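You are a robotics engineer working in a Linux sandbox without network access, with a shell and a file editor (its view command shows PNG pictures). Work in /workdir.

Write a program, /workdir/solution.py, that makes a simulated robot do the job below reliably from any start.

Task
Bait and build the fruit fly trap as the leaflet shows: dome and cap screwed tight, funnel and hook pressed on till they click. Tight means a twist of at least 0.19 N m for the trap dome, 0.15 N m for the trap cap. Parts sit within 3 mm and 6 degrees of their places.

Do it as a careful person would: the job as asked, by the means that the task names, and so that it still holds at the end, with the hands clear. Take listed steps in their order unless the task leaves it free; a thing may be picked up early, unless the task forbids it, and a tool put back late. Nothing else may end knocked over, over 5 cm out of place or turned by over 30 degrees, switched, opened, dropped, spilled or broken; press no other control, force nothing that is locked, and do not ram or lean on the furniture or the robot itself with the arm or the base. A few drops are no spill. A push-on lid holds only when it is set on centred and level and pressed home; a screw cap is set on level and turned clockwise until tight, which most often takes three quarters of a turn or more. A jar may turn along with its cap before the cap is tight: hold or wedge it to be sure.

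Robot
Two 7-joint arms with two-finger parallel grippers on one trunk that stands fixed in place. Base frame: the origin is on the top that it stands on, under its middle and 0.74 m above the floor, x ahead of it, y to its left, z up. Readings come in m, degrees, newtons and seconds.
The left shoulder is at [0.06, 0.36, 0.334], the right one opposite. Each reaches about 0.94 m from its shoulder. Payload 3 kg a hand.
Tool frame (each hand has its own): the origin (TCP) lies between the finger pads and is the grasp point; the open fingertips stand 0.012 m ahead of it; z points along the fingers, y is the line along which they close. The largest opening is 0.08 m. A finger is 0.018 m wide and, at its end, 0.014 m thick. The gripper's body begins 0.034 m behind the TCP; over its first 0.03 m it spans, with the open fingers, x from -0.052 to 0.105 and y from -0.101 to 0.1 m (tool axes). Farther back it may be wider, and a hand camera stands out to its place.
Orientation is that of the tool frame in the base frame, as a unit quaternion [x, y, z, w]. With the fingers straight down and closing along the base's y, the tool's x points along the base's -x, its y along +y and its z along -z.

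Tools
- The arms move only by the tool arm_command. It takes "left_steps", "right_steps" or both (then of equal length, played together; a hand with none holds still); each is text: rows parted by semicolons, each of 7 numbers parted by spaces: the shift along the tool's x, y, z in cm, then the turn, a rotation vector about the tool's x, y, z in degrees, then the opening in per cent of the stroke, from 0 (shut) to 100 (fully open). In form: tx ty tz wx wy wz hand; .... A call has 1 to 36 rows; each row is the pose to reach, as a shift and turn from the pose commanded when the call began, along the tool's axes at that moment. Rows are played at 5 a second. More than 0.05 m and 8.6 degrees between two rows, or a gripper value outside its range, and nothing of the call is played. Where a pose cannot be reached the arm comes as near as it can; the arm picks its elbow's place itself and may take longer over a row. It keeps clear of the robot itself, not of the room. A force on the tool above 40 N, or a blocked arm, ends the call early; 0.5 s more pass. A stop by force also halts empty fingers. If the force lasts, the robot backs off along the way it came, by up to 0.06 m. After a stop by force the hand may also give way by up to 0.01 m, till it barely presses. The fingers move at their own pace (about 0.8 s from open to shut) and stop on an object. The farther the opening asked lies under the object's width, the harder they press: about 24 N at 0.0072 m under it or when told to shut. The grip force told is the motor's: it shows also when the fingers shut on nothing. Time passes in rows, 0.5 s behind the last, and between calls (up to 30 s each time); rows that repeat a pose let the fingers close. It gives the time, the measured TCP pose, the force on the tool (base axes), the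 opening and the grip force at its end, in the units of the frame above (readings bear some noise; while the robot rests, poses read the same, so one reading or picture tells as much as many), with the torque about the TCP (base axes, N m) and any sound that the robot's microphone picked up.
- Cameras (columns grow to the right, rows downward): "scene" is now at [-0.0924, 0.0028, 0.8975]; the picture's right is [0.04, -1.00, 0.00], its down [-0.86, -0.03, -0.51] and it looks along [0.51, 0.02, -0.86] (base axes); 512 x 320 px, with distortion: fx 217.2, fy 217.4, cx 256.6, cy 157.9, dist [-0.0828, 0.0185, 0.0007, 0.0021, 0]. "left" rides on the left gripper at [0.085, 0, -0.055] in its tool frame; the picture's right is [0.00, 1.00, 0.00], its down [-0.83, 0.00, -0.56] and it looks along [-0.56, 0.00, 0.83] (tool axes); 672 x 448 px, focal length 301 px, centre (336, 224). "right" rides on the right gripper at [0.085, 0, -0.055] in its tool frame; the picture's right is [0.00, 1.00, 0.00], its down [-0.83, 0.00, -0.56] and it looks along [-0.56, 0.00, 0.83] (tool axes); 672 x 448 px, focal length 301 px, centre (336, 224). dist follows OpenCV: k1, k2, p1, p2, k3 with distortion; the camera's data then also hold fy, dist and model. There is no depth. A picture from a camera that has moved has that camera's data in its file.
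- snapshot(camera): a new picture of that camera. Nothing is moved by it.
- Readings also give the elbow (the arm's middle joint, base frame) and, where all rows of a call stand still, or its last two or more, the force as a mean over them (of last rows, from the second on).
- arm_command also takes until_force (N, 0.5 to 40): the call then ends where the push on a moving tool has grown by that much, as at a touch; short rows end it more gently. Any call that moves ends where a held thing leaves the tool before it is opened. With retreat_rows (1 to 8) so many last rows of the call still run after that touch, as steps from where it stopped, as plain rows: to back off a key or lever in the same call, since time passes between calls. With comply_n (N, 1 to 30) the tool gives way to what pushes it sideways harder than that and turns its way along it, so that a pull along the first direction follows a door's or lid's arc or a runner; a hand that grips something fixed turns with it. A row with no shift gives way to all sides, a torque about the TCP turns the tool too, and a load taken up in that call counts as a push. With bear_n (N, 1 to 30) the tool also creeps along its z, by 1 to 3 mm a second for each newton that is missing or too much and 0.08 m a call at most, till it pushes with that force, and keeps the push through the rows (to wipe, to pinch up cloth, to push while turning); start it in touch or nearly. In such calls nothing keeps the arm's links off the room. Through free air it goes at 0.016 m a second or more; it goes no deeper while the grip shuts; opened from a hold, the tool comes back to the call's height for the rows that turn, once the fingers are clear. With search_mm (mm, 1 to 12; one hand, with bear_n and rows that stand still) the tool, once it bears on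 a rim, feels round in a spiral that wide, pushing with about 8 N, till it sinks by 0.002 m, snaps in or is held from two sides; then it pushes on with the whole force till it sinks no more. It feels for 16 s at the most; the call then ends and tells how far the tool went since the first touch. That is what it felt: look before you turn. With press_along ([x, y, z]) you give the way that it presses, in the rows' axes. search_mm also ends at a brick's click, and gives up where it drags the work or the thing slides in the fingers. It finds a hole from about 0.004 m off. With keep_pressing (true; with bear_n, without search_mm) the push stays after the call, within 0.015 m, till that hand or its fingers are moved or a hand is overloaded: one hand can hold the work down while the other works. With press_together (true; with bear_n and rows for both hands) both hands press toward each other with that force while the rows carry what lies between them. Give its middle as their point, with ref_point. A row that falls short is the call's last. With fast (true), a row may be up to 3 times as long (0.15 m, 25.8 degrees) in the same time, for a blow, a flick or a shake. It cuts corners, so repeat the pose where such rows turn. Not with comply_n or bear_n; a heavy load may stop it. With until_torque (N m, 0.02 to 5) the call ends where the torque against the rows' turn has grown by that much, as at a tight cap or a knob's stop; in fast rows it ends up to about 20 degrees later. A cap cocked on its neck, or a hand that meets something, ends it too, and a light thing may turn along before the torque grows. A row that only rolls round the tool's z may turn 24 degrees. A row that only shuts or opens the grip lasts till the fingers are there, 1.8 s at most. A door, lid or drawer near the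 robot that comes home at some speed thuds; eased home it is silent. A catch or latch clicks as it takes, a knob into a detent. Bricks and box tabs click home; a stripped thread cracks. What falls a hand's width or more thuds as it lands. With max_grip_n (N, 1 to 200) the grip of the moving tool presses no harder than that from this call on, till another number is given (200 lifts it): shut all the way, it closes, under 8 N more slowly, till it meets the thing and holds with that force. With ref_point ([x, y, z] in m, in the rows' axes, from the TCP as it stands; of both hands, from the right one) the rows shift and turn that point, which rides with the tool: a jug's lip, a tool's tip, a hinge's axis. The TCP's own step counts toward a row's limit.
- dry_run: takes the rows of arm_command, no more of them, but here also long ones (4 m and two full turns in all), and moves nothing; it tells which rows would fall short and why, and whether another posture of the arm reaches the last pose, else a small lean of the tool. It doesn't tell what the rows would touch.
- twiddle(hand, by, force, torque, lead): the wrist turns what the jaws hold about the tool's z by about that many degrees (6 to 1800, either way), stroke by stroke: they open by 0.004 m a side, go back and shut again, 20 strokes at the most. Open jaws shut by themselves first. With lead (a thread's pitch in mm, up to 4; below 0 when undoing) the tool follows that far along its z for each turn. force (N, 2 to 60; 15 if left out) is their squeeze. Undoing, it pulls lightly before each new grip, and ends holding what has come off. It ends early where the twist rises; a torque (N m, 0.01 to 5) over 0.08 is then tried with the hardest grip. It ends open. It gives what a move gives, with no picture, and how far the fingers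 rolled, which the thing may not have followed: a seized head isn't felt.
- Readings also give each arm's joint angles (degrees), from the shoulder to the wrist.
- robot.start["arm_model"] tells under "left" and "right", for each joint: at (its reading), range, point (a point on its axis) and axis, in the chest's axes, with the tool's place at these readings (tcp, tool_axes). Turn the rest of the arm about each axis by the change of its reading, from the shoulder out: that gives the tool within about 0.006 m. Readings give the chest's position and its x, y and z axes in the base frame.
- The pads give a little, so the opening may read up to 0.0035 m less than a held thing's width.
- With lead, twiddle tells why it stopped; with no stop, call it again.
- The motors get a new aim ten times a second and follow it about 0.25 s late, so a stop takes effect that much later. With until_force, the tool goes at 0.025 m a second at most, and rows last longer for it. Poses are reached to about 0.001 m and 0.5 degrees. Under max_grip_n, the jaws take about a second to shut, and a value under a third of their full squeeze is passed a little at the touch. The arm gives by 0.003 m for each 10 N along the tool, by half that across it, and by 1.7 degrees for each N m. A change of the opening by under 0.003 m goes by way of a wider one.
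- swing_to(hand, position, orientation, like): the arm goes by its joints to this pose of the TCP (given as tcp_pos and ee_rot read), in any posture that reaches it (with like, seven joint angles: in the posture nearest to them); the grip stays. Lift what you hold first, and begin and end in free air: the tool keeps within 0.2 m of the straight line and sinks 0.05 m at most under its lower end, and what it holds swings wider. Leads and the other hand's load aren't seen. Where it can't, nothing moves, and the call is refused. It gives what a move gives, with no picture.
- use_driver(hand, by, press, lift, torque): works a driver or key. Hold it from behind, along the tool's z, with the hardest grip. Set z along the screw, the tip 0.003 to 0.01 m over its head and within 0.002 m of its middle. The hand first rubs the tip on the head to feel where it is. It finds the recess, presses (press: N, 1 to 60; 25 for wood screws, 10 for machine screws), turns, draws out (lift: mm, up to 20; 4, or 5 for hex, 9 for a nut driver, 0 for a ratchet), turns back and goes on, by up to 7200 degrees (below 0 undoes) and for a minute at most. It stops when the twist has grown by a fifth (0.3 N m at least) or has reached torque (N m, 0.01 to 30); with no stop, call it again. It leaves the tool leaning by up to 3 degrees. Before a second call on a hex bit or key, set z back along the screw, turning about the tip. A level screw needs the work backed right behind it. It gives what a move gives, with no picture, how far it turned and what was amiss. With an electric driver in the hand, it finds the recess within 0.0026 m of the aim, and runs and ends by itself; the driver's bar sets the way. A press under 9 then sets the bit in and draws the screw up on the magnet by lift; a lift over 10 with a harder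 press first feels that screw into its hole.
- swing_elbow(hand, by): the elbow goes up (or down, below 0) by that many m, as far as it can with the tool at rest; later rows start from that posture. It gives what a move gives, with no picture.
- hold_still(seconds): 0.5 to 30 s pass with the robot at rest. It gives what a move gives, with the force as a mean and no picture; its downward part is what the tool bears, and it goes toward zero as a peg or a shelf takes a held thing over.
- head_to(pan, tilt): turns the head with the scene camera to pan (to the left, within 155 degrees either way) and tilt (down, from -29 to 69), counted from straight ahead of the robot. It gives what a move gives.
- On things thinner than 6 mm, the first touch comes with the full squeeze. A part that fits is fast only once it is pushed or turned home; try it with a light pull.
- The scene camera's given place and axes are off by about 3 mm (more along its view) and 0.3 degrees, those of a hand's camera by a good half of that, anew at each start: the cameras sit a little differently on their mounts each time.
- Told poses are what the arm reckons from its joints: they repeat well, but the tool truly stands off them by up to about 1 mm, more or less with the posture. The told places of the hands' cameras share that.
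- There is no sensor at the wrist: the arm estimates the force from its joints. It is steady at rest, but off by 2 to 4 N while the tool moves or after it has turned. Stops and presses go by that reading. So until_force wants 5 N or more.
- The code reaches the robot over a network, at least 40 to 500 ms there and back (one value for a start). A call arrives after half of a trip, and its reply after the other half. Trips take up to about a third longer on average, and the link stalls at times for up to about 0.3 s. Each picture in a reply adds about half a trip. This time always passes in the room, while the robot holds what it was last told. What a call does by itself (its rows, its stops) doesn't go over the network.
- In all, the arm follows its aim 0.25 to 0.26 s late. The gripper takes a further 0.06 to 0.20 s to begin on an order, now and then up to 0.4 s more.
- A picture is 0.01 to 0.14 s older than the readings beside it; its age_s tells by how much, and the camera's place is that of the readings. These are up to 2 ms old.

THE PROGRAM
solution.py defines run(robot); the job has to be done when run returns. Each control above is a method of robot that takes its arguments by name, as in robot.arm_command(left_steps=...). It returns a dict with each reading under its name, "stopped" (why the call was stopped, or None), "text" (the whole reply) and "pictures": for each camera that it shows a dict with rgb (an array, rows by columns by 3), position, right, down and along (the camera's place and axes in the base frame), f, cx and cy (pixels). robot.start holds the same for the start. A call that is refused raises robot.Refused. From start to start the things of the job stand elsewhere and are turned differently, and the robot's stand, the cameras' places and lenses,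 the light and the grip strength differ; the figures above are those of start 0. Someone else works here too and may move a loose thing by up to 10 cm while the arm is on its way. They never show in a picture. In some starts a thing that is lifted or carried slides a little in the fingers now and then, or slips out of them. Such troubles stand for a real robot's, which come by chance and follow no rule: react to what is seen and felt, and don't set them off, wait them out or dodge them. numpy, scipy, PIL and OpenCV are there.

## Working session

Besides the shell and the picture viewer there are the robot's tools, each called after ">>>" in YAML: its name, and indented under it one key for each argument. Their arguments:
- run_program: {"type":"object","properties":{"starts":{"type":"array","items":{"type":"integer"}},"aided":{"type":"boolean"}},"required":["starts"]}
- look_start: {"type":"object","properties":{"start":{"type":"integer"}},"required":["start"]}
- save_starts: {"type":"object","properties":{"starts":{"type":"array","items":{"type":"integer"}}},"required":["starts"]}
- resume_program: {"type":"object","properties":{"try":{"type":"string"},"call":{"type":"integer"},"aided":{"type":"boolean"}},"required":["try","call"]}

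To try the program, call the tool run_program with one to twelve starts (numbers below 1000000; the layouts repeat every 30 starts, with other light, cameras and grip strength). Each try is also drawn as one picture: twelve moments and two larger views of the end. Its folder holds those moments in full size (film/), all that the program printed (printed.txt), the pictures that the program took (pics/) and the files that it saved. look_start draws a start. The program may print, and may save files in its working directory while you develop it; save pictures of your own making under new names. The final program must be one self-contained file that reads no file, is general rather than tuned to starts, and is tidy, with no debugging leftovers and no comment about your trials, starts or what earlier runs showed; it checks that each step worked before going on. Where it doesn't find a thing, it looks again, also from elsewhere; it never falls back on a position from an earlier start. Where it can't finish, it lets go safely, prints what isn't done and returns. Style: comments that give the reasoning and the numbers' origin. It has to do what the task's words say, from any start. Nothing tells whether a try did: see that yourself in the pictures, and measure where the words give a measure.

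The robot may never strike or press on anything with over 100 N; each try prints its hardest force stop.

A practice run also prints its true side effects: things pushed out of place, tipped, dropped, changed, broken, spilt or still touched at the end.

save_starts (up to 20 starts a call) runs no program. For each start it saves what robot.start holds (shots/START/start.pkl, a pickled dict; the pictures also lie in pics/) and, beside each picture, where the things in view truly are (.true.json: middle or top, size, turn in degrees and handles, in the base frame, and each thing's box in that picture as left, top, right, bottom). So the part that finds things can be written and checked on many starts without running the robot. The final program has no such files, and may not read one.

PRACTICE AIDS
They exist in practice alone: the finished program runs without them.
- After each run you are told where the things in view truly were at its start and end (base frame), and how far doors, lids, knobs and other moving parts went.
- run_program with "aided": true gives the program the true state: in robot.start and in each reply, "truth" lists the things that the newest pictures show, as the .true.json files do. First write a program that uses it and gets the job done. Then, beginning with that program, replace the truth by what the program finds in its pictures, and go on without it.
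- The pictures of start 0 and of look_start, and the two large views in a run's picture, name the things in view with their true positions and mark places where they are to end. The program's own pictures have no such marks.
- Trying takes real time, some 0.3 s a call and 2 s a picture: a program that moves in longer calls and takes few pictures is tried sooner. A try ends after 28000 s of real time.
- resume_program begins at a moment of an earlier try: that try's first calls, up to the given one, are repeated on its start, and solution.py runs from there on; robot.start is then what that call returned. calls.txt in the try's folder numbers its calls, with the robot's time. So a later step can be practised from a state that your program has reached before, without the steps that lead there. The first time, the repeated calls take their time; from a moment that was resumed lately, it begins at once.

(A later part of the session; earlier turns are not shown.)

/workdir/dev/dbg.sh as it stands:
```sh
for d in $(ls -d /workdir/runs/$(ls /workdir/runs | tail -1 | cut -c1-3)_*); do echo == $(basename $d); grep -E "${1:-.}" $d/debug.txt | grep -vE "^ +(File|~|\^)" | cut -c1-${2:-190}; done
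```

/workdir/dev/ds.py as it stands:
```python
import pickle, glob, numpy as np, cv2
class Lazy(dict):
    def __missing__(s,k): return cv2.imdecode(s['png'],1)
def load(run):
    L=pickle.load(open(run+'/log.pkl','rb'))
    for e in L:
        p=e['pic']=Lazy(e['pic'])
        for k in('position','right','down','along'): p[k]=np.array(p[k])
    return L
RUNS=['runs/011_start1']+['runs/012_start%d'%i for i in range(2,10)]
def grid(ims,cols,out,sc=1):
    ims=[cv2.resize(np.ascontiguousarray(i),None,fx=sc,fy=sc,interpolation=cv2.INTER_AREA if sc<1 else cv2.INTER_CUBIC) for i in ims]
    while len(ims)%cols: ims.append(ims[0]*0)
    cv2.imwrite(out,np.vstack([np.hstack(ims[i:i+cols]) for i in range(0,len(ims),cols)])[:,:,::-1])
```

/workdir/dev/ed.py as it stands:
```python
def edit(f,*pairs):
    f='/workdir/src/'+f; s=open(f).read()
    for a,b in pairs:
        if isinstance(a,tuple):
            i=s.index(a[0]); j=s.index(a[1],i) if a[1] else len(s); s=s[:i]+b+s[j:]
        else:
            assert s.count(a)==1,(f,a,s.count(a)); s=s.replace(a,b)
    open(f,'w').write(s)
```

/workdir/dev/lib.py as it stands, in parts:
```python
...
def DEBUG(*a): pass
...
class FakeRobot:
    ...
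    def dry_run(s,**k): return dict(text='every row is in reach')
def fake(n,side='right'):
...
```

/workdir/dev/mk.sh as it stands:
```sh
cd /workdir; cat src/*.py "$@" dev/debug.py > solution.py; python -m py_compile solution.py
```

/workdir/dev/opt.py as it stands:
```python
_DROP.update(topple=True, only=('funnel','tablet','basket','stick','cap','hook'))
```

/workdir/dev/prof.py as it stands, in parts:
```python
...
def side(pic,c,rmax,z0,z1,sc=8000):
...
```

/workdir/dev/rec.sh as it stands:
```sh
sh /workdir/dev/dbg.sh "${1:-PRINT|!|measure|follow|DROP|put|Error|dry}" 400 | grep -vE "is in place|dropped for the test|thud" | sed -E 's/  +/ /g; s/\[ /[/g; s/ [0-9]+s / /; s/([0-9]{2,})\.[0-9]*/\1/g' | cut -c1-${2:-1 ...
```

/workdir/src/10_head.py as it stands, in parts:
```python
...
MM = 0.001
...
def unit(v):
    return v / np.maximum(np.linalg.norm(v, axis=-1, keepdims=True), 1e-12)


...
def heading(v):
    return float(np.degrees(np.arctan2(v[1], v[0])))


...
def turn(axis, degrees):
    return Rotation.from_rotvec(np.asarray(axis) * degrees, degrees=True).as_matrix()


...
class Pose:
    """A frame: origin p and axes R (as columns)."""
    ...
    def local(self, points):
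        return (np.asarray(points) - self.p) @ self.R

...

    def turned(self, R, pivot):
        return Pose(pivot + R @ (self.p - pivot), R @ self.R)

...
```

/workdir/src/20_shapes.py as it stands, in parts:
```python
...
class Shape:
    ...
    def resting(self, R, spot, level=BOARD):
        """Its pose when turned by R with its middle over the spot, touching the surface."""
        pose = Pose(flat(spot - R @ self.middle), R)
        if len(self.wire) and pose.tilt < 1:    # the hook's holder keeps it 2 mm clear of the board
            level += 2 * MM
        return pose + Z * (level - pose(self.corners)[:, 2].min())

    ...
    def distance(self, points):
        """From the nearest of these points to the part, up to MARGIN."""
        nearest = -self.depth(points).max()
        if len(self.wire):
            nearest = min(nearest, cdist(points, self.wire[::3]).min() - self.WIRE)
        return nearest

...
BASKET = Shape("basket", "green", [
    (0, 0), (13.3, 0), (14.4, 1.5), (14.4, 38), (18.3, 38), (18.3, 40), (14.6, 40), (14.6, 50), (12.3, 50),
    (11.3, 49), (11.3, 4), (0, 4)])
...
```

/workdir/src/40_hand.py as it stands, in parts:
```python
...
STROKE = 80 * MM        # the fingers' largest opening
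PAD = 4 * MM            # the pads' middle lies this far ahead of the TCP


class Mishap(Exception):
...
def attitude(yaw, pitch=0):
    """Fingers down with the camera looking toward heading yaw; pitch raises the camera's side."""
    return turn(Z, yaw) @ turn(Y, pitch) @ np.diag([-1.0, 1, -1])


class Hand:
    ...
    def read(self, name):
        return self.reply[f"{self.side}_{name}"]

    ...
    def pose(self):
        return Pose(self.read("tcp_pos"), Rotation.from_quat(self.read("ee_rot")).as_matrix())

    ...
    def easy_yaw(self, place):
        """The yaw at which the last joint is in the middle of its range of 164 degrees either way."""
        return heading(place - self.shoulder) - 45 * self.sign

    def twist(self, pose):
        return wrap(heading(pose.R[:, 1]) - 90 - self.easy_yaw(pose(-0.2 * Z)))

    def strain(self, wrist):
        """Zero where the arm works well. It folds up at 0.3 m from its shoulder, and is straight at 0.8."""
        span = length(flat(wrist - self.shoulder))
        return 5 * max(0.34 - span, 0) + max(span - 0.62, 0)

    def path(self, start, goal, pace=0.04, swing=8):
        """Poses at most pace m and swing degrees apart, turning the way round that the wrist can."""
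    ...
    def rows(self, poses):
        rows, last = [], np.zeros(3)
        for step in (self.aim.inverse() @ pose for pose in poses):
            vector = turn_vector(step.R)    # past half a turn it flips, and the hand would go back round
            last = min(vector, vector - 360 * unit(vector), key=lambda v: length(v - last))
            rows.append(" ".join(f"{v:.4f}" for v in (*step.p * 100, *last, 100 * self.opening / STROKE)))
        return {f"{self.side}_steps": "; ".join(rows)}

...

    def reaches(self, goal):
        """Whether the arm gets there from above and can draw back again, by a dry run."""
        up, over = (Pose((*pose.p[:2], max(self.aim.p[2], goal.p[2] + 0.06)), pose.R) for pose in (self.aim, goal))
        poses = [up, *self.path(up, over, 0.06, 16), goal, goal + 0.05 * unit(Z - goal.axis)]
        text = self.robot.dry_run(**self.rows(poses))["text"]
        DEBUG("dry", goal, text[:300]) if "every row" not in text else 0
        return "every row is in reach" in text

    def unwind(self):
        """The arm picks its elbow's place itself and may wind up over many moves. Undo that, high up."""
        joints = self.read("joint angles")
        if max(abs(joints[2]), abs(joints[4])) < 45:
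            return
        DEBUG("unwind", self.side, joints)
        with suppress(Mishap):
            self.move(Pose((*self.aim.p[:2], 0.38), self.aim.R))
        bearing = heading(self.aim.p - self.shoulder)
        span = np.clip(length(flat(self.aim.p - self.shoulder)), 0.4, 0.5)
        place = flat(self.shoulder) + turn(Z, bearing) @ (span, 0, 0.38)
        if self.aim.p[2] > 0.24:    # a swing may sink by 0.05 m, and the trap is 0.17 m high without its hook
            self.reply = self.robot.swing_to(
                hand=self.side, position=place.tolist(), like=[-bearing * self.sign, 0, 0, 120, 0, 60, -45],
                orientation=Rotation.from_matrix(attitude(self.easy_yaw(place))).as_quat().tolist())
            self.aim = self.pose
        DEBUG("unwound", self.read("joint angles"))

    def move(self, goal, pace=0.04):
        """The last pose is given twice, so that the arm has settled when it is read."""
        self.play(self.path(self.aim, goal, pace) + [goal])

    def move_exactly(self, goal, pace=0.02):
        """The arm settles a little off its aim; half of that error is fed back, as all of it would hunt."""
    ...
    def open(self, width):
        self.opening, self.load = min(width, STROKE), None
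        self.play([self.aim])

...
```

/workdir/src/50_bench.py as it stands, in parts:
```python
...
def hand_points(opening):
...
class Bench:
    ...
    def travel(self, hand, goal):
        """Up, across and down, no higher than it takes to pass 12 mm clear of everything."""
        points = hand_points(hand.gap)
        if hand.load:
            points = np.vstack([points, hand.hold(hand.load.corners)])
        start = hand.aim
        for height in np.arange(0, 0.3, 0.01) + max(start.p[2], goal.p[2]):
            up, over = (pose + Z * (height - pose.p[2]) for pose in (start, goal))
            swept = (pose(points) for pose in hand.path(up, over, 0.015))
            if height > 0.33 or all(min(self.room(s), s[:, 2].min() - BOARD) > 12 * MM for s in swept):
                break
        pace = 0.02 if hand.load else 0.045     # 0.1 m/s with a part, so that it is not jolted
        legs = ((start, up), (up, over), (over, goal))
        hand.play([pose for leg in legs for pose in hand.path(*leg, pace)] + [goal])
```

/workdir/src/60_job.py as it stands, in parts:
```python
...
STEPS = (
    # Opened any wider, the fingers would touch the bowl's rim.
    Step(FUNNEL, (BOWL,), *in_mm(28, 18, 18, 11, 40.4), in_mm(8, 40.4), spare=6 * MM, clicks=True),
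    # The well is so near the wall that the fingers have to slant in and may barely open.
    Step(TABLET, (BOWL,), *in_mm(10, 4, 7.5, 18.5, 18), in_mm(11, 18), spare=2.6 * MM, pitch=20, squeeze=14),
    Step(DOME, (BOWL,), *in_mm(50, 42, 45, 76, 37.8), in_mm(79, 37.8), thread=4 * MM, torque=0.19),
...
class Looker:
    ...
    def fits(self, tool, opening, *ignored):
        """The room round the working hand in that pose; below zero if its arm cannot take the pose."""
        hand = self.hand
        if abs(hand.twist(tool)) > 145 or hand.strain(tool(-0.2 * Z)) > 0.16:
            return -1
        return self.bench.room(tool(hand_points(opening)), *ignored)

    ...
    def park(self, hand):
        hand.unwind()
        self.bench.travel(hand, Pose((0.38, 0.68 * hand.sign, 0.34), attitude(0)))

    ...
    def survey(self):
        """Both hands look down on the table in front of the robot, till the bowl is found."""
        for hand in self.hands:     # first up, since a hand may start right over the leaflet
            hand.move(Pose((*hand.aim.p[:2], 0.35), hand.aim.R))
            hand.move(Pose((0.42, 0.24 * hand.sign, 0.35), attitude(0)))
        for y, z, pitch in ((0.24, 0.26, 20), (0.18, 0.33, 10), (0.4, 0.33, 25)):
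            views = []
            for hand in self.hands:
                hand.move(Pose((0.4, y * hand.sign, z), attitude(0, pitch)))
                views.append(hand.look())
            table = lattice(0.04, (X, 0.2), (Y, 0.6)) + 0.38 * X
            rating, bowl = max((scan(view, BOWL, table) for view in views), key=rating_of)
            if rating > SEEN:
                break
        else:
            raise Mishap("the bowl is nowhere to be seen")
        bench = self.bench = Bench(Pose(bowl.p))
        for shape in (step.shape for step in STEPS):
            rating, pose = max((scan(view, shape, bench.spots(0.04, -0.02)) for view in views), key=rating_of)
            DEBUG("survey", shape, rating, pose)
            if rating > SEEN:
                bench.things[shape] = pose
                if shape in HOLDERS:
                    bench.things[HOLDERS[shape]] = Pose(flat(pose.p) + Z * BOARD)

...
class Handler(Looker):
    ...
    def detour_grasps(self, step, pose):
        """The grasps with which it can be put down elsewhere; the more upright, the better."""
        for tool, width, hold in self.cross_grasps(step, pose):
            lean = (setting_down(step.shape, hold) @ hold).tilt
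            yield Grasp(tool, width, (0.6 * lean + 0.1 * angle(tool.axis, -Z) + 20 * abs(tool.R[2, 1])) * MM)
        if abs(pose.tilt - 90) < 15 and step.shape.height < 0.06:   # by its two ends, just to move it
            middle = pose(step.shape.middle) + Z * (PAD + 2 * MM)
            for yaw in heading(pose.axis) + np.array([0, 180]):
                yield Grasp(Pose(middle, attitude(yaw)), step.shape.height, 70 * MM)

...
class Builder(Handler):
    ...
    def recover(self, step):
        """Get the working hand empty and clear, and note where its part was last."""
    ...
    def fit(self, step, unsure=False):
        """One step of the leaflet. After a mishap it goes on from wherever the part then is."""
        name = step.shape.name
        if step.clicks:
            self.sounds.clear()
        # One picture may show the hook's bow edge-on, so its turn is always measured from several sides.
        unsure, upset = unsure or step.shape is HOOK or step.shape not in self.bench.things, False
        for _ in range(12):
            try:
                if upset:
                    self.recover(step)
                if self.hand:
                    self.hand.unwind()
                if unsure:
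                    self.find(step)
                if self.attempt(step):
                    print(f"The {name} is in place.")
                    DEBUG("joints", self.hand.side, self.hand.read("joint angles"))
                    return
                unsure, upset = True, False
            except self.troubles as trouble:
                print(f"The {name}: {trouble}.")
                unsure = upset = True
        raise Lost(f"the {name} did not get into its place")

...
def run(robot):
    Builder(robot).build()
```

View /workdir/runs/022_start13/film.png

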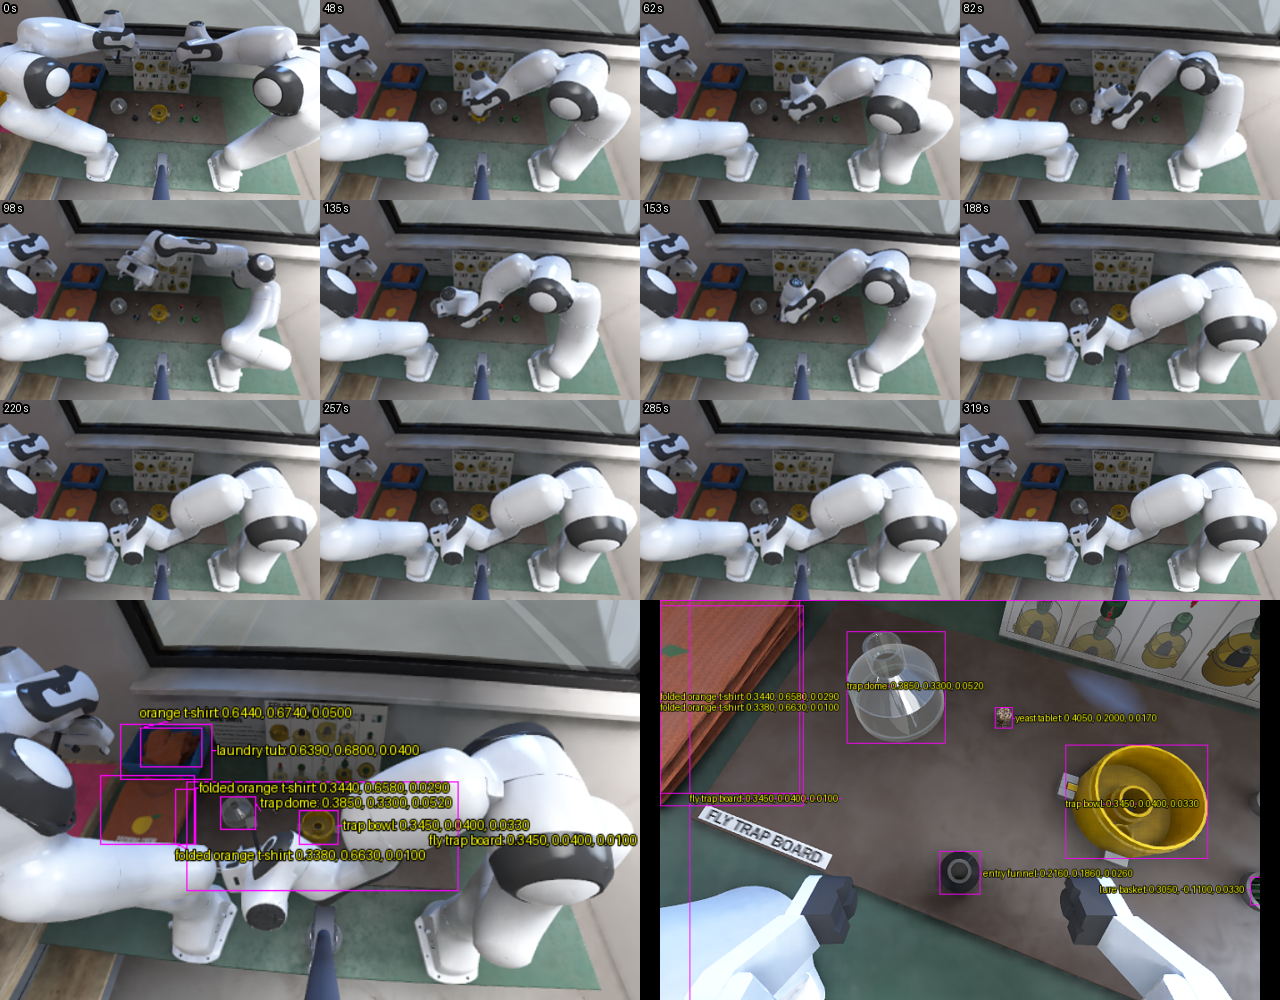

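```bash
cd /workdir/dev && python - <<'E'
from ed import edit
edit('40_hand.py',(("    def reaches(self, goal):","    def move(self, goal"),'''    def reaches(self, goal):
        """Whether the arm gets there from above, and back up over the trap's height, by a dry run."""
        up, over = (pose.at_height(max(self.aim.p[2], goal.p[2] + 0.06)) for pose in (self.aim, goal))
        back = goal + 0.05 * unit(Z - goal.axis)
        poses = [up, *self.path(up, over, 0.06, 16), goal, back, back.at_height(max(back.p[2], FREE_AIR))]
        text = self.robot.dry_run(**self.rows(poses))["text"]
        DEBUG("dry", goal, text[:300]) if "every row" not in text else 0
        return "every row is in reach" in text

    @property
    def wound_up(self):
        """The arm picks its elbow's place itself, and over many moves that may drift far to one side."""
        joints = self.read("joint angles")
        return max(abs(joints[2]), abs(joints[4])) > 45

    def withdraw(self):
        """Go up, then away from the other arm without turning, and there take up an easy posture."""
        home = np.array([0.38, 0.03 * self.sign, 0.38])
        DEBUG("unwind", self.side, self.read("joint angles"))
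        for place in (self.aim.at_height(home[2]).p, home):
            with suppress(Mishap):      # as far as the arm gets
                self.move(Pose(place, self.aim.R))
            if self.aim.p[2] < FREE_AIR - 0.02:
                return
        self.reply = self.robot.swing_to(
            hand=self.side, position=home.tolist(), like=[45, 0, 0, 120, 0, 60, -45],   # the elbow straight up
            orientation=Rotation.from_matrix(attitude(self.easy_yaw(home))).as_quat().tolist())
        self.aim = self.pose
        DEBUG("unwound", self.read("joint angles"))

'''),
("PAD = 4 * MM            # the pads' middle lies this far ahead of the TCP\n","PAD = 4 * MM            # the pads' middle lies this far ahead of the TCP\nFREE_AIR = 0.26         # from here up a slanted hand clears the trap, which is 0.17 m high without its hook\n"))
edit('10_head.py',("    def turned(self, R, pivot):","    def at_height(self, z):\n        return self + Z * (z - self.p[2])\n\n    def turned(self, R, pivot):"))
edit('50_bench.py',("(pose + Z * (height - pose.p[2]) for pose","(pose.at_height(height) for pose"))
edit('60_job.py',("        hand.unwind()\n        self.bench","        if hand.wound_up:\n            hand.withdraw()\n        self.bench"),
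("hand.move(Pose((*hand.aim.p[:2], 0.35), hand.aim.R))","hand.move(hand.aim.at_height(0.35))"),
("""        for _ in range(12):
            try:
                if upset:
                    self.recover(step)
                if self.hand:
                    self.hand.unwind()
""","""        for again in range(12):
            try:
                if upset:
                    self.recover(step)
                if self.hand and (again or self.hand.wound_up):
                    self.hand.withdraw()
"""))
E
cd .. && sh dev/mk.sh dev/drop.py dev/opt.py
```

```text
(no output)
```

>>> run_program:
  starts: [13,14,16]
  aided: true

```text
start 13: the program ran to its end; ended at 1829 s after 954 calls; force stops 0; side effects: none; picture: runs/023_start13/film.png
truly, at the start (base frame, m): lure basket middle [0.305, -0.11, 0.033], turned -90.0 degrees; lure stick middle [0.405, -0.11, 0.031], turned -90.0 degrees; entry funnel middle [0.305, 0.2, 0.026], turned -90.0 degrees; trap dome middle [0.385, 0.33, 0.052], turned -90.0 degrees; trap cap middle [0.325, -0.21, 0.027], turned -90.0 degrees; hanging hook middle [0.425, -0.23, 0.051], turned -90.0 degrees; fly trap leaflet middle [0.639, 0.038, 0.133], turned -90.0 degrees; trap bowl middle [0.345, 0.04, 0.033], turned -90.0 degrees; fly trap board middle [0.345, 0.04, 0.01], turned -90.0 degrees
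truly, at the end (base frame, m): yeast tablet middle [0.308, 0.041, 0.021], turned 80.0 degrees; entry funnel middle [0.345, 0.04, 0.044], turned -93.0 degrees; trap dome middle [0.345, 0.04, 0.094], turned -1.0 degrees; trap cap middle [0.345, 0.04, 0.147], turned 166.0 degrees; hanging hook middle [0.345, 0.04, 0.197], turned -97.0 degrees; folded orange t-shirt middle [0.344, 0.658, 0.029], turned -89.0 degrees; folded orange t-shirt middle [0.338, 0.663, 0.01], turned -91.0 degrees; orange t-shirt middle [0.644, 0.674, 0.05], its own corners (two of the hem, then the upper outer ends) [[0.741, 0.631, 0.006], [0.709, 0.649, 0.005], [0.74, 0.714, 0.034], [0.739, 0.7, 0.008]], the middle of its top edge [0.587, 0.694, 0.085], 12% lying open; laundry tub middle [0.639, 0.68, 0.04], turned -90.0 degrees

start 14: the program ran to its end; ended at 1194 s after 596 calls; force stops 0; side effects: none; picture: runs/023_start14/film.png
truly, at the start (base frame, m): lure basket middle [0.305, -0.11, 0.033], turned -90.0 degrees; lure stick middle [0.405, -0.11, 0.031], turned -90.0 degrees; entry funnel middle [0.305, 0.2, 0.026], turned -90.0 degrees; trap dome middle [0.385, 0.33, 0.052], turned -90.0 degrees; trap cap middle [0.325, -0.21, 0.027], turned -90.0 degrees; hanging hook middle [0.425, -0.23, 0.051], turned -90.0 degrees; fly trap leaflet middle [0.642, -0.051, 0.133], turned -90.0 degrees
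truly, at the end (base frame, m): yeast tablet middle [0.308, 0.039, 0.021], turned -61.0 degrees; lure basket middle [0.288, -0.056, 0.025], turned -115.0 degrees; lure stick middle [0.405, -0.11, 0.031], turned -90.0 degrees; entry funnel middle [0.345, 0.04, 0.044], turned -68.0 degrees; trap dome middle [0.345, 0.04, 0.094], turned 0.0 degrees; trap cap middle [0.325, -0.21, 0.027], turned -90.0 degrees; hanging hook middle [0.425, -0.23, 0.051], turned -90.0 degrees; folded orange t-shirt middle [0.343, 0.658, 0.029], turned -89.0 degrees; folded orange t-shirt middle [0.337, 0.663, 0.01], turned -91.0 degrees; orange t-shirt middle [0.643, 0.674, 0.05], its own corners (two of the hem, then the upper outer ends) [[0.74, 0.632, 0.006], [0.709, 0.65, 0.005], [0.74, 0.714, 0.034], [0.739, 0.7, 0.008]], the middle of its top edge [0.587, 0.695, 0.085], 12% lying open; laundry tub middle [0.639, 0.68, 0.04], turned -90.0 degrees

start 16: the program ran to its end; ended at 1612 s after 909 calls; force stops 0; side effects: none; picture: runs/023_start16/film.png
truly, at the start (base frame, m): lure basket middle [0.305, -0.11, 0.033], turned -90.0 degrees; lure stick middle [0.405, -0.11, 0.031], turned -90.0 degrees; entry funnel middle [0.305, 0.2, 0.026], turned -90.0 degrees; trap dome middle [0.385, 0.33, 0.052], turned -90.0 degrees; trap cap middle [0.325, -0.21, 0.027], turned -90.0 degrees; hanging hook middle [0.425, -0.23, 0.051], turned -90.0 degrees; fly trap leaflet middle [0.644, 0.045, 0.133], turned -92.0 degrees; orange t-shirt middle [0.643, 0.674, 0.05], its own corners (two of the hem, then the upper outer ends) [[0.74, 0.632, 0.006], [0.709, 0.65, 0.005], [0.74, 0.714, 0.034], [0.739, 0.7, 0.008]], the middle of its top edge [0.587, 0.695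, 0.085], 12% lying open; trap bowl middle [0.345, 0.04, 0.033], turned -90.0 degrees
truly, at the end (base frame, m): yeast tablet middle [0.31, 0.04, 0.021], turned -74.0 degrees; entry funnel middle [0.345, 0.041, 0.044], turned -35.0 degrees; trap dome middle [0.345, 0.041, 0.094], turned 0.0 degrees; trap cap middle [0.345, 0.041, 0.147], turned 176.0 degrees; hanging hook middle [0.345, 0.041, 0.197], turned -92.0 degrees; folded orange t-shirt middle [0.343, 0.658, 0.029], turned -89.0 degrees; folded orange t-shirt middle [0.337, 0.663, 0.01], turned -91.0 degrees; orange t-shirt middle [0.643, 0.674, 0.05], its own corners (two of the hem, then the upper outer ends) [[0.74, 0.632, 0.006], [0.709, 0.65, 0.005], [0.74, 0.714, 0.034], [0.739, 0.7, 0.008]], the middle of its top edge [0.587, 0.695, 0.085], 12% lying open; laundry tub middle [0.639, 0.68, 0.04], turned -90.0 degrees
```

```bash
cd /workdir && sh dev/rec.sh 'PRINT|!|follow|DROP|Error' 130; sed -n '/DROP basket/,$p' runs/023_start14/debug.txt | grep -vE "unw" | head -8 | cut -c1-200
```

```text
== 023_start13
36 v6 DROP funnel [241 249 134] tilt 70 ERR[-29 65 115] ttilt 111
153 v25 DROP tablet [415 145 125] tilt 70 ERR[30 14 111] ttilt 90
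337 v55 DROP basket [395 -168 108] tilt 53 ERR[13 -0.6 99 ] ttilt 84
366 v62 follow cap 0.86 [317 -265 8. ] ERR[-0.2 2.8 0. ]
411 v69 PRINT The basket: the left arm stopped: stopped in row 14 (left hand): the held thing left the tool; the commanded pose is
528 v88 DROP stick [495 -46 108] tilt 46 ERR[19 4.3 105] ttilt 90
567 v97 ! ['stopped in row 9 (right hand): the held thing left the tool; the commanded pose is now the measured one']
567 v97 PRINT The stick: the right arm stopped: stopped in row 9 (right hand): the held thing left the tool; the commanded pose is
627 v109 PRINT The cap: it is not where it was.
680 v120 PRINT The cap: the left arm fell short of its pose.
854 v138 DROP hook [361 -240 78] tilt 40 ERR[-26 8.5 96] ttilt 95
953 v155 PRINT The trap is baited and built.
== 023_start14
38 v6 DROP funnel [253 277 136] tilt 77 ERR[-46 42 115] ttilt 111
201 v35 DROP tablet [453 243 124] tilt 66 ERR[54 77 111] ttilt 180
337 v54 DROP basket [255 -43 106] tilt 49 ERR[-15 5.2 97] ttilt 84
363 v60 PRINT The basket: the hand has no room to take it.
386 v65 PRINT The basket: the hand has no room to take it.
409 v70 PRINT The basket: the hand has no room to take it.
432 v75 PRINT The basket: the hand has no room to take it.
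455 v80 PRINT The basket: the hand has no room to take it.
478 v85 PRINT The basket: the hand has no room to take it.
501 v90 PRINT The basket: the hand has no room to take it.
524 v95 PRINT The basket: the hand has no room to take it.
547 v100 PRINT The basket: the hand has no room to take it.
570 v105 PRINT The basket: the hand has no room to take it.
593 v110 PRINT The basket: the hand has no room to take it.
593 v110 PRINT Stopping, as the basket did not get into its place. Not done: basket, stick, cap, hook.
== 023_start16
23 v5 PRINT The funnel: it is not where it was.
77 v16 DROP funnel [366 232 134] tilt 66 ERR[38 -3.9 116] ttilt 111
193 v35 DROP tablet [329 209 127] tilt 75 ERR[-63 35 112] ttilt 90
392 v66 DROP basket [243 -204 108] tilt 54 ERR[-8.3 -9.8 98] ttilt 84
499 v85 DROP stick [355 -71 106] tilt 41 ERR[-1.2 21 104] ttilt 90
643 v110 DROP cap [283 -181 131] tilt 66 ERR[45 -39 112] ttilt 139
815 v134 DROP hook [416 -341 80] tilt 42 ERR[-10 -26 96] ttilt 95
873 v143 PRINT The hook: the right arm fell short of its pose.
908 v149 PRINT The trap is baited and built.
337 v54 603s DROP basket [255.6 -43.3 106.1] tilt 49 ERR[-15.1   5.2  97.5] ttilt 84
337 v54 603s PRINT The basket: dropped for the test.
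346 v55 620s scan basket 0.38 [284.  -47.3   8. ] ERR[-4.   8.7  8. ] ttilt 84 True
346 v55 620s scan basket 0.66 [265.4 -45.4  22.2] tilt 84 ERR[ 0.2  0.8 -0.2] ttilt 84 False
356 v58 638s measure basket 0.77 [265.5 -45.7  22.2] tilt 84 ERR[ 0.3  0.4 -0.2] ttilt 84 -23.33
363 v60 663s guide dome 0.66 [345.1  39.8  50. ] ERR[ 0.2 -0.3 -0.1]
363 v60 663s PRINT The basket: the hand has no room to take it.
379 v63 690s measure basket 0.77 [265.4 -45.5  22.2] tilt 84 ERR[ 0.2  0.6 -0.2] ttilt 84 -23.49
```

```bash
cd /workdir && sed -n '/DROP basket/,$p' runs/023_start14/debug.txt | grep -E "measure|dry" | cut -c1-220 | head -20; cd dev; cat > /tmp/t.py <<'E'
from lib import *
b=fake(3,'left'); st=STEPS[3]
pose=BASKET.resting(turn(Z,-23.4)@turn(Y,84),np.array([.288,-.056,0])); b.bench.things[BASKET]=pose; print(pose.p)
for side in (0,1):
    b.hand=b.hands[side]; print(b.hand.side, b.hand.strain(pose.p))
    R=[]
    for g in b.detour_grasps(st,pose):
        o=g.width+.012
        way=[g.tool+Z*u for u in (0,.012,.03)]
        R.append((min(b.fits(t,o,BASKET) for t in way),min(BASKET.distance(pose.local(t(hand_points(o)))) for t in way),g.width,g.tool.R[:,1],g.tool.axis,b.hand.twist(g.tool)))
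    for r in sorted(R,key=lambda r:-r[0])[:4]+R[-2:]: print(r)
E
PYTHONPATH=. python /tmp/t.py
```

```text
356 v58 638s measure basket 0.77 [265.5 -45.7  22.2] tilt 84 ERR[ 0.3  0.4 -0.2] ttilt 84 -23.33
379 v63 690s measure basket 0.77 [265.4 -45.5  22.2] tilt 84 ERR[ 0.2  0.6 -0.2] ttilt 84 -23.49
402 v68 741s measure basket 0.78 [265.3 -45.7  22.2] tilt 84 ERR[ 0.1  0.5 -0.2] ttilt 84 -23.22
425 v73 790s measure basket 0.76 [265.3 -45.8  22.2] tilt 84 ERR[ 0.1  0.4 -0.2] ttilt 84 -23.33
448 v78 844s measure basket 0.75 [265.5 -45.6  22.2] tilt 84 ERR[ 0.3  0.5 -0.2] ttilt 84 -23.44
471 v83 896s measure basket 0.77 [265.3 -45.7  22.2] tilt 84 ERR[ 0.2  0.5 -0.2] ttilt 84 -23.32
494 v88 948s measure basket 0.77 [265.5 -45.8  22.2] tilt 84 ERR[ 0.3  0.3 -0.2] ttilt 84 -23.37
517 v93 998s measure basket 0.77 [265.3 -45.8  22.2] tilt 84 ERR[ 0.1  0.4 -0.2] ttilt 84 -23.23
540 v98 1052s measure basket 0.76 [265.5 -45.7  22.2] tilt 84 ERR[ 0.3  0.5 -0.2] ttilt 84 -23.29
563 v103 1103s measure basket 0.77 [265.3 -45.6  22.2] tilt 84 ERR[ 0.2  0.6 -0.2] ttilt 84 -23.29
586 v108 1157s measure basket 0.76 [265.5 -45.8  22.2] tilt 84 ERR[ 0.4  0.4 -0.2] ttilt 84 -23.20Traceback (most recent call last):
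  File "/tmp/t.py", line 1, in <module>
    from lib import *
  File "/workdir/dev/lib.py", line 2, in <module>
    from ds import *
  File "/workdir/dev/ds.py", line 1, in <module>
    import pickle, glob, numpy as np, cv2
ModuleNotFoundError: No module named 'cv2'
```

```bash
cd /workdir/dev; PYTHONPATH=.:$PYTHONPATH python /tmp/t.py
```

```text
[ 0.27 -0.05  0.02]
left 0
(np.float64(-0.005147815070493501), np.float64(0.0028504385627478447), 0.028800000000000003, array([0.34, 0.88, 0.34]), array([ 0.12,  0.32, -0.94]), 91.03381724221447)
(np.float64(-0.005147815070493501), np.float64(0.0028504385627478447), 0.028800000000000003, array([-0.34, -0.88, -0.34]), array([ 0.12,  0.32, -0.94]), -88.9661827577855)
(np.float64(-0.007211102550927978), np.float64(0.002549509756796392), 0.028800000000000003, array([-0.37, -0.91, -0.17]), array([ 0.73, -0.18, -0.66]), -78.9484987885564)
(np.float64(-0.007491662031885849), np.float64(0.0029154759474226506), 0.028800000000000003, array([0.4 , 0.92, 0.  ]), array([-0.49,  0.21, -0.85]), 76.13366717448736)
(np.float64(-0.008459462157844317), np.float64(0.013157697366940767), np.float64(0.05), array([0.4 , 0.92, 0.  ]), array([ 0.,  0., -1.]), 82.87386933469566)
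(np.float64(-0.008459462157844317), np.float64(0.013157697366940767), np.float64(0.05), array([-0.4 , -0.92,  0.  ]), array([ 0.,  0., -1.]), -97.12613066530436)
right 0
(np.float64(-0.005147815070493501), np.float64(0.0028504385627478447), 0.028800000000000003, array([0.34, 0.88, 0.34]), array([ 0.12,  0.32, -0.94]), -115.92720113432033)
(np.float64(-0.005147815070493501), np.float64(0.0028504385627478447), 0.028800000000000003, array([-0.34, -0.88, -0.34]), array([ 0.12,  0.32, -0.94]), 64.07279886567972)
(np.float64(-0.007211102550927978), np.float64(0.002549509756796392), 0.028800000000000003, array([-0.37, -0.91, -0.17]), array([ 0.73, -0.18, -0.66]), 35.6268595951567)
(np.float64(-0.007491662031885849), np.float64(0.0029154759474226506), 0.028800000000000003, array([0.4 , 0.92, 0.  ]), array([-0.49,  0.21, -0.85]), -107.03520675607301)
(np.float64(-0.008459462157844317), np.float64(0.013157697366940767), np.float64(0.05), array([0.4 , 0.92, 0.  ]), array([ 0.,  0., -1.]), -121.53010235415597)
(np.float64(-0.008459462157844317), np.float64(0.013157697366940767), np.float64(0.05), array([-0.4 , -0.92,  0.  ]), array([ 0.,  0., -1.]), 58.469897645844014)
```

```bash
cd /workdir/dev && python - <<'E'
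from ed import edit
edit('60_job.py',("heading(pose.axis) + np.array([0, 180])","heading(pose.axis) + np.array([-90, 90])"))
E
PYTHONPATH=.:$PYTHONPATH python /tmp/t.py | tail -2; cd ..; grep -B3 -A1 "fell short" runs/023_start1[36]/debug.txt | cut -c1-260; echo "_DROP.update(near=True)" > dev/opt.py; sh dev/mk.sh dev/drop.py dev/opt.py
```

```text
(-1, np.float64(0.004828301978956992), np.float64(0.05), array([ 0.92, -0.4 ,  0.  ]), array([ 0.,  0., -1.]), 148.46989764584401)
(np.float64(0.00725), np.float64(0.004828301978956992), np.float64(0.05), array([-0.92,  0.4 ,  0.  ]), array([ 0.,  0., -1.]), -31.530102354155986)
runs/023_start13/debug.txt-675 v120 1275s dry [ 286.7 -243.7  140. ] tilt 96 left hand would fall short: row 6, 7, 8, 9, 10, 11, 12 (row 6: the arm would meet the other arm; short by 0.007 m and 10.0 degrees; another posture of the arm reaches the last pose)
runs/023_start13/debug.txt-676 v120 1275s dry [ 277.3 -358.6  140. ] tilt 104 left hand would fall short: row 11, 12, 13, 14 (row 11: joint 5, 7 at its end (1 is at the shoulder); short by 0.003 m and 7.0 degrees; another posture of the arm reaches the last po
runs/023_start13/debug.txt-677 v120 1275s dry [ 269.7 -362.7  140. ] tilt 98 left hand would fall short: row 7, 8, 9, 10, 11, 12, 13, 14, 15, 16, 17, 18, 19, 20, 21, 22, 23 (row 7: the arm is stretched; short by 0.004 m and 11.0 degrees; no clear posture reach
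runs/023_start13/debug.txt:680 v120 1284s PRINT The cap: the left arm fell short of its pose.
runs/023_start13/debug.txt-683 v121 1288s held cap 0.38 [ 269.4 -362.5  159.6] tilt 72 ERR[ -6.5 -13.4   5.5] ttilt 72 [ -6.5 -13.8   6.1] [0.15, 0.38, 0.32]
--
runs/023_start16/debug.txt-861 v142 1536s gap -1.00
runs/023_start16/debug.txt-865 v143 1547s held hook 0.65 [345.4  40.9 178.9] ERR[-0.6 -1.1 -1.4] [0.  0.1 0. ] [0.65, 0.65, 0.72]
runs/023_start16/debug.txt-872 v143 1556s down False 148.91
runs/023_start16/debug.txt:873 v143 1557s PRINT The hook: the right arm fell short of its pose.
runs/023_start16/debug.txt-878 v143 1566s unwind right [-11.9, -56.4, 87.2, 153.7, -18.7, 17.4, 99.0]
```

>>> run_program:
  starts: [17,18,19]
  aided: true

```text
start 17: the program ran to its end; ended at 887 s after 414 calls; force stops 0; side effects: none; picture: runs/024_start17/film.png
truly, at the start (base frame, m): lure basket middle [0.305, -0.11, 0.033], turned -90.0 degrees; lure stick middle [0.405, -0.11, 0.031], turned -90.0 degrees; entry funnel middle [0.305, 0.2, 0.026], turned -90.0 degrees; trap dome middle [0.385, 0.33, 0.052], turned -90.0 degrees; trap cap middle [0.325, -0.21, 0.027], turned -90.0 degrees; hanging hook middle [0.425, -0.23, 0.051], turned -90.0 degrees; fly trap leaflet middle [0.641, 0.006, 0.133], turned -88.0 degrees; orange t-shirt middle [0.643, 0.674, 0.05], its own corners (two of the hem, then the upper outer ends) [[0.74, 0.632, 0.006], [0.709, 0.65, 0.005], [0.74, 0.714, 0.034], [0.739, 0.7, 0.008]], the middle of its top edge [0.587, 0.695, 0.085], 12% lying open
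truly, at the end (base frame, m): yeast tablet middle [0.405, 0.2, 0.017], turned -90.0 degrees; lure basket middle [0.305, -0.11, 0.033], turned -90.0 degrees; lure stick middle [0.405, -0.11, 0.031], turned -90.0 degrees; entry funnel middle [0.337, 0.07, 0.037], turned -113.0 degrees; trap dome middle [0.385, 0.33, 0.052], turned -90.0 degrees; trap cap middle [0.325, -0.21, 0.027], turned -90.0 degrees; hanging hook middle [0.425, -0.23, 0.051], turned -90.0 degrees; folded orange t-shirt middle [0.343, 0.658, 0.029], turned -89.0 degrees; folded orange t-shirt middle [0.337, 0.663, 0.01], turned -91.0 degrees; orange t-shirt middle [0.643, 0.674, 0.05], its own corners (two of the hem, then the upper outer ends) [[0.74, 0.632, 0.006], [0.709, 0.65, 0.005], [0.74, 0.714, 0.034], [0.739, 0.7, 0.008]], the middle of its top edge [0.587, 0.695, 0.085], 12% lying open; laundry tub middle [0.639, 0.68, 0.04], turned -90.0 degrees

start 18: the program ran to its end; ended at 885 s after 387 calls; force stops 0; side effects: none; picture: runs/024_start18/film.png
truly, at the start (base frame, m): lure basket middle [0.305, -0.11, 0.033], turned -90.0 degrees; lure stick middle [0.405, -0.11, 0.031], turned -90.0 degrees; entry funnel middle [0.305, 0.2, 0.026], turned -90.0 degrees; trap dome middle [0.385, 0.33, 0.052], turned -90.0 degrees; trap cap middle [0.325, -0.21, 0.027], turned -90.0 degrees; hanging hook middle [0.425, -0.23, 0.051], turned -90.0 degrees; fly trap leaflet middle [0.644, 0.051, 0.133], turned -91.0 degrees; trap bowl middle [0.345, 0.04, 0.033], turned -90.0 degrees; fly trap board middle [0.345, 0.04, 0.01], turned -90.0 degrees
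truly, at the end (base frame, m): yeast tablet middle [0.327, 0.071, 0.021], turned -80.0 degrees; lure basket middle [0.305, -0.11, 0.033], turned -90.0 degrees; lure stick middle [0.405, -0.11, 0.031], turned -90.0 degrees; entry funnel middle [0.345, 0.04, 0.044], turned -94.0 degrees; trap dome middle [0.385, 0.33, 0.052], turned -90.0 degrees; trap cap middle [0.325, -0.21, 0.027], turned -90.0 degrees; hanging hook middle [0.425, -0.23, 0.051], turned -90.0 degrees; folded orange t-shirt middle [0.343, 0.658, 0.029], turned -89.0 degrees; folded orange t-shirt middle [0.337, 0.663, 0.01], turned -91.0 degrees; orange t-shirt middle [0.643, 0.674, 0.05], its own corners (two of the hem, then the upper outer ends) [[0.74, 0.632, 0.006], [0.709, 0.65, 0.005], [0.74, 0.714, 0.034], [0.739, 0.7, 0.008]], the middle of its top edge [0.587, 0.695, 0.085], 12% lying open; laundry tub middle [0.639, 0.68, 0.04], turned -90.0 degrees

start 19: the program ran to its end; ended at 962 s after 381 calls; force stops 0; side effects: none; picture: runs/024_start19/film.png
truly, at the start (base frame, m): lure basket middle [0.305, -0.11, 0.033], turned -90.0 degrees; lure stick middle [0.405, -0.11, 0.031], turned -90.0 degrees; entry funnel middle [0.305, 0.2, 0.026], turned -90.0 degrees; trap dome middle [0.385, 0.33, 0.052], turned -90.0 degrees; trap cap middle [0.325, -0.21, 0.027], turned -90.0 degrees; hanging hook middle [0.425, -0.23, 0.051], turned -90.0 degrees; fly trap leaflet middle [0.64, 0.01, 0.133], turned -91.0 degrees; orange t-shirt middle [0.643, 0.674, 0.05], its own corners (two of the hem, then the upper outer ends) [[0.74, 0.632, 0.006], [0.709, 0.65, 0.005], [0.74, 0.714, 0.034], [0.739, 0.7, 0.008]], the middle of its top edge [0.587, 0.695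, 0.085], 12% lying open; laundry tub middle [0.639, 0.68, 0.04], turned -90.0 degrees; folded orange t-shirt middle [0.343, 0.658, 0.029], turned -89.0 degrees; trap bowl middle [0.345, 0.04, 0.033], turned -90.0 degrees; fly trap board middle [0.345, 0.04, 0.01], turned -90.0 degrees
truly, at the end (base frame, m): lure basket middle [0.305, -0.11, 0.033], turned -90.0 degrees; lure stick middle [0.405, -0.11, 0.031], turned -90.0 degrees; entry funnel middle [0.34, 0.071, 0.037], turned -120.0 degrees; trap dome middle [0.385, 0.33, 0.052], turned -90.0 degrees; trap cap middle [0.325, -0.21, 0.027], turned -90.0 degrees; hanging hook middle [0.425, -0.23, 0.051], turned -90.0 degrees; folded orange t-shirt middle [0.343, 0.658, 0.029], turned -89.0 degrees; folded orange t-shirt middle [0.337, 0.663, 0.01], turned -91.0 degrees; orange t-shirt middle [0.643, 0.674, 0.05], its own corners (two of the hem, then the upper outer ends) [[0.74, 0.632, 0.006], [0.709, 0.65, 0.005], [0.74, 0.714, 0.034], [0.739, 0.7, 0.008]], the middle of its top edge [0.587, 0.695, 0.085], 12% lying open; laundry tub middle [0.639, 0.68, 0.04], turned -90.0 degrees
```

```bash
cd /workdir && for s in 17 18 19; do echo == $s; grep -E "PRINT|!|measure|DROP|Error|seated|scan" runs/024_start$s/debug.txt | sed -E 's/  +/ /g; s/\[ /[/g' | cut -c1-150 | head -22; done
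```

```text
== 17
34 v6 71s DROP funnel [340.6 57.6 76. ] ERR[3.6 -12.4 57. ] ttilt 71
34 v6 71s PRINT The funnel: dropped for the test.
46 v8 90s seated funnel 0.14 [341.7 46.1 23.5] tilt 3 ERR[5.1 -23. 4.5] ttilt 71 [-3.4 6.3 -2.5] 3.14
49 v9 94s scan funnel 0.41 [309.7 -109.9 8. ] ERR[-27.3 -179.9 -11. ] ttilt 71 True
58 v12 105s measure funnel 0.24 [302.3 -107.5 8. ] ERR[-34.7 -177.5 -11. ] ttilt 71 0.02
58 v12 105s scan funnel 0.48 [330. 65.8 31.8] tilt 113 ERR[9.4 -6.8 -12.1] ttilt 71 False
68 v15 142s measure funnel 0.35 [335.5 75.2 23.4] tilt 39 ERR[1.6 -5.7 0.4] ttilt 71 -74.81
88 v21 184s measure funnel 0.37 [339.8 69.6 14.8] tilt 14 ERR[-0. 3. -4.8] ttilt 71 -0.44
91 v22 198s scan funnel 0.27 [330.3 78.1 8. ] ERR[-6.7 8.1 -11. ] ttilt 71 True
91 v22 198s scan funnel 0.46 [332.7 71.8 28.2] tilt 90 ERR[-21.7 -2.5 -8.8] ttilt 71 False
100 v25 223s measure funnel 0.33 [341.7 67.7 50.1] tilt 140 ERR[-5.8 -6.9 -0.8] ttilt 71 -0.66
103 v26 239s scan funnel 0.48 [301.7 -104.8 8. ] ERR[-35.3 -174.8 -11. ] ttilt 71 True
113 v29 254s measure funnel 0.22 [303.5 -105.5 8. ] ERR[-33.5 -175.5 -11. ] ttilt 71 0.09
113 v29 254s scan funnel 0.56 [532.6 59.2 31.8] tilt 113 ERR[179. -11.2 -12.1] ttilt 71 False
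124 v32 290s measure funnel 0.45 [534.2 81.9 19.6] tilt 118 ERR[181.4 11.6 -25.9] ttilt 71 33.09
128 v33 303s PRINT The funnel: it is not where it was.
144 v36 327s measure funnel 0.45 [533.4 74.1 20.5] tilt 119 ERR[180.7 3.7 -25.3] ttilt 71 -3.18
156 v39 360s PRINT The funnel: it is not where it was.
172 v42 384s measure funnel 0.46 [533.9 78.6 19.6] tilt 119 ERR[181.2 8.2 -26.2] ttilt 71 -3.55
184 v45 415s PRINT The funnel: it is not where it was.
200 v48 439s measure funnel 0.45 [533.4 88.1 20.1] tilt 120 ERR[180.8 17.7 -25.8] ttilt 71 -3.45
212 v51 470s PRINT The funnel: it is not where it was.
== 18
23 v5 63s PRINT The funnel: it is not where it was.
37 v8 90s measure funnel 0.11 [340.2 252.2 44.9] tilt 132 ERR[103.8 15. 6.8] 44.58
41 v9 111s scan funnel 0.98 [228.8 225.7 8. ] ERR[-0.2 -0.3 0. ] True
52 v12 126s measure funnel 0.62 [228.6 225.6 8. ] ERR[-0.4 -0.4 0. ] -0.07
75 v16 179s DROP funnel [302.3 107. 76. ] ERR[4.3 -8. 68. ]
75 v16 179s PRINT The funnel: dropped for the test.
84 v17 198s scan funnel 0.90 [298.1 114.7 8. ] ERR[0.1 -0.3 0. ] True
93 v20 212s measure funnel 0.64 [298.2 114.8 8. ] ERR[0.2 -0.2 0. ] -0.05
134 v27 294s seated funnel 0.50 [345.5 39.8 26.5] ERR[0.3 -0.3 0.5] [0.3 0.1 0.5] 0.70
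134 v27 294s PRINT The funnel is in place.
149 v29 321s DROP tablet [318.9 56.2 76. ] ERR[-8.1 -14.8 64. ]
149 v29 321s PRINT The tablet: dropped for the test.
161 v31 344s seated tablet 0.00 [306.2 43.4 22.7] ERR[-20.8 -27.6 10.7] [-2.8 3. 10.7] 0.00
164 v32 348s scan tablet 0.71 [328.4 70.7 8. ] ERR[1.4 -0.3 -4. ] True
173 v35 362s measure tablet 0.50 [327.3 71.3 8. ] ERR[0.3 0.3 -4. ] -0.03
173 v35 362s PRINT The tablet: the hand has no room to take it.
187 v38 397s measure tablet 0.48 [326.7 71.6 8. ] ERR[-0.3 0.6 -4. ] 0.00
194 v40 416s PRINT The tablet: the hand has no room to take it.
208 v43 448s measure tablet 0.46 [326.7 71. 8. ] ERR[-0.3 -0. -4. ] -0.02
215 v45 464s PRINT The tablet: the hand has no room to take it.
229 v48 497s measure tablet 0.45 [326.8 71.1 8. ] ERR[-0.2 0.1 -4. ] -0.01
236 v50 514s PRINT The tablet: the hand has no room to take it.
== 19
34 v6 81s DROP funnel [340.5 57.8 76. ] ERR[0.5 -13.2 57. ] ttilt 71
34 v6 81s PRINT The funnel: dropped for the test.
46 v8 103s seated funnel 0.14 [341.1 46.1 24.6] tilt 2 ERR[1.4 -24.2 5.6] ttilt 71 [-3.9 6.1 -1.4] 2.40
49 v9 107s scan funnel 0.43 [342.7 72.7 8. ] ERR[2.7 1.7 -11. ] ttilt 71 True
58 v12 120s measure funnel 0.39 [337.9 68.5 15.8] tilt 16 ERR[-1.1 2.4 -3.9] ttilt 71 58.88
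58 v12 120s scan funnel 0.46 [341. 67.6 31.8] tilt 113 ERR[4.2 -19.7 -12.1] ttilt 71 False
68 v15 161s measure funnel 0.25 [340.6 67.2 44. ] tilt 180 ERR[0.6 -3.8 -11. ] ttilt 71 -164.93
88 v21 207s measure funnel 0.38 [339.2 69.3 14.9] tilt 15 ERR[-1. 2.9 -4.7] ttilt 71 0.04
91 v22 225s scan funnel 0.34 [301.3 -109.1 8. ] ERR[-38.7 -180.1 -11. ] ttilt 71 True
91 v22 225s scan funnel 0.49 [528.4 178.5 31.8] tilt 113 ERR[171.8 106.4 -12.1] ttilt 71 False
112 v28 276s measure funnel 0.39 [540.4 148.9 16.3] tilt 119 ERR[184.7 78.2 -29.4] ttilt 71 -4.35
115 v29 289s scan funnel 0.36 [326.8 69.8 8. ] ERR[-13.2 -1.2 -11. ] ttilt 71 True
115 v29 289s scan funnel 0.56 [530.9 -68.9 31.8] tilt 113 ERR[174.3 -139.5 -12.1] ttilt 71 False
126 v32 320s measure funnel 0.44 [531.4 -32.5 25.3] tilt 118 ERR[175.5 -103.2 -20.2] ttilt 71 -0.99
130 v33 335s PRINT The funnel: it is not where it was.
146 v36 364s measure funnel 0.44 [533.2 -6.9 22.8] tilt 119 ERR[177.5 -77.6 -23.1] ttilt 71 -3.36
158 v39 398s PRINT The funnel: it is not where it was.
174 v42 426s measure funnel 0.43 [534.4 17.6 21.8] tilt 119 ERR[178.7 -53.1 -24.1] ttilt 71 -0.88
186 v45 464s PRINT The funnel: it is not where it was.
202 v48 493s measure funnel 0.43 [531.5 19.6 27. ] tilt 119 ERR[175.8 -51.1 -18.8] ttilt 71 -3.40
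206 v49 511s scan funnel 0.43 [335.4 76.6 8. ] ERR[-4.6 5.6 -11. ] ttilt 71 True
215 v52 525s measure funnel 0.39 [343.9 68. 46.7] tilt 153 ERR[-3.3 -7. -6.3] ttilt 71 -26.42
```

```bash
cd /workdir && sh dev/mk.sh && cat > dev/fin.py <<'E'
# end state and troubles of the last batch(es), from the logged truth
import sys,glob,pickle,re,numpy as np
b=sys.argv[1] if len(sys.argv)>1 else sorted(glob.glob('/workdir/runs/*'))[-1].split('/')[-1][:3]
for d in sorted(glob.glob(f'/workdir/runs/{b}_*')):
    L=open(d+'/debug.txt').read().splitlines()
    out=[re.sub(r'^(\d+) v\d+ \d+s (PRINT)? *',r'\1 ',l)[:110] for l in L if re.search('PRINT|!|Error|follow|unwind',l) and 'is in place' not in l]
    dz={l.split()[4][:3]:re.findall(r'\[([^\]]*)\]',l)[-1].split()[2] for l in L if ' seated ' in l}
    print(d.split('_')[-1],L[-1].split()[2],'pecks',sum(' down ' in l for l in L)-7,' '.join(k+v for k,v in dz.items()),'|','; '.join(o for o in out if 'baited' not in o),'OK' if any('baited' in l for l in L) else 'FAILED')
E
```

```text
(no output)
```

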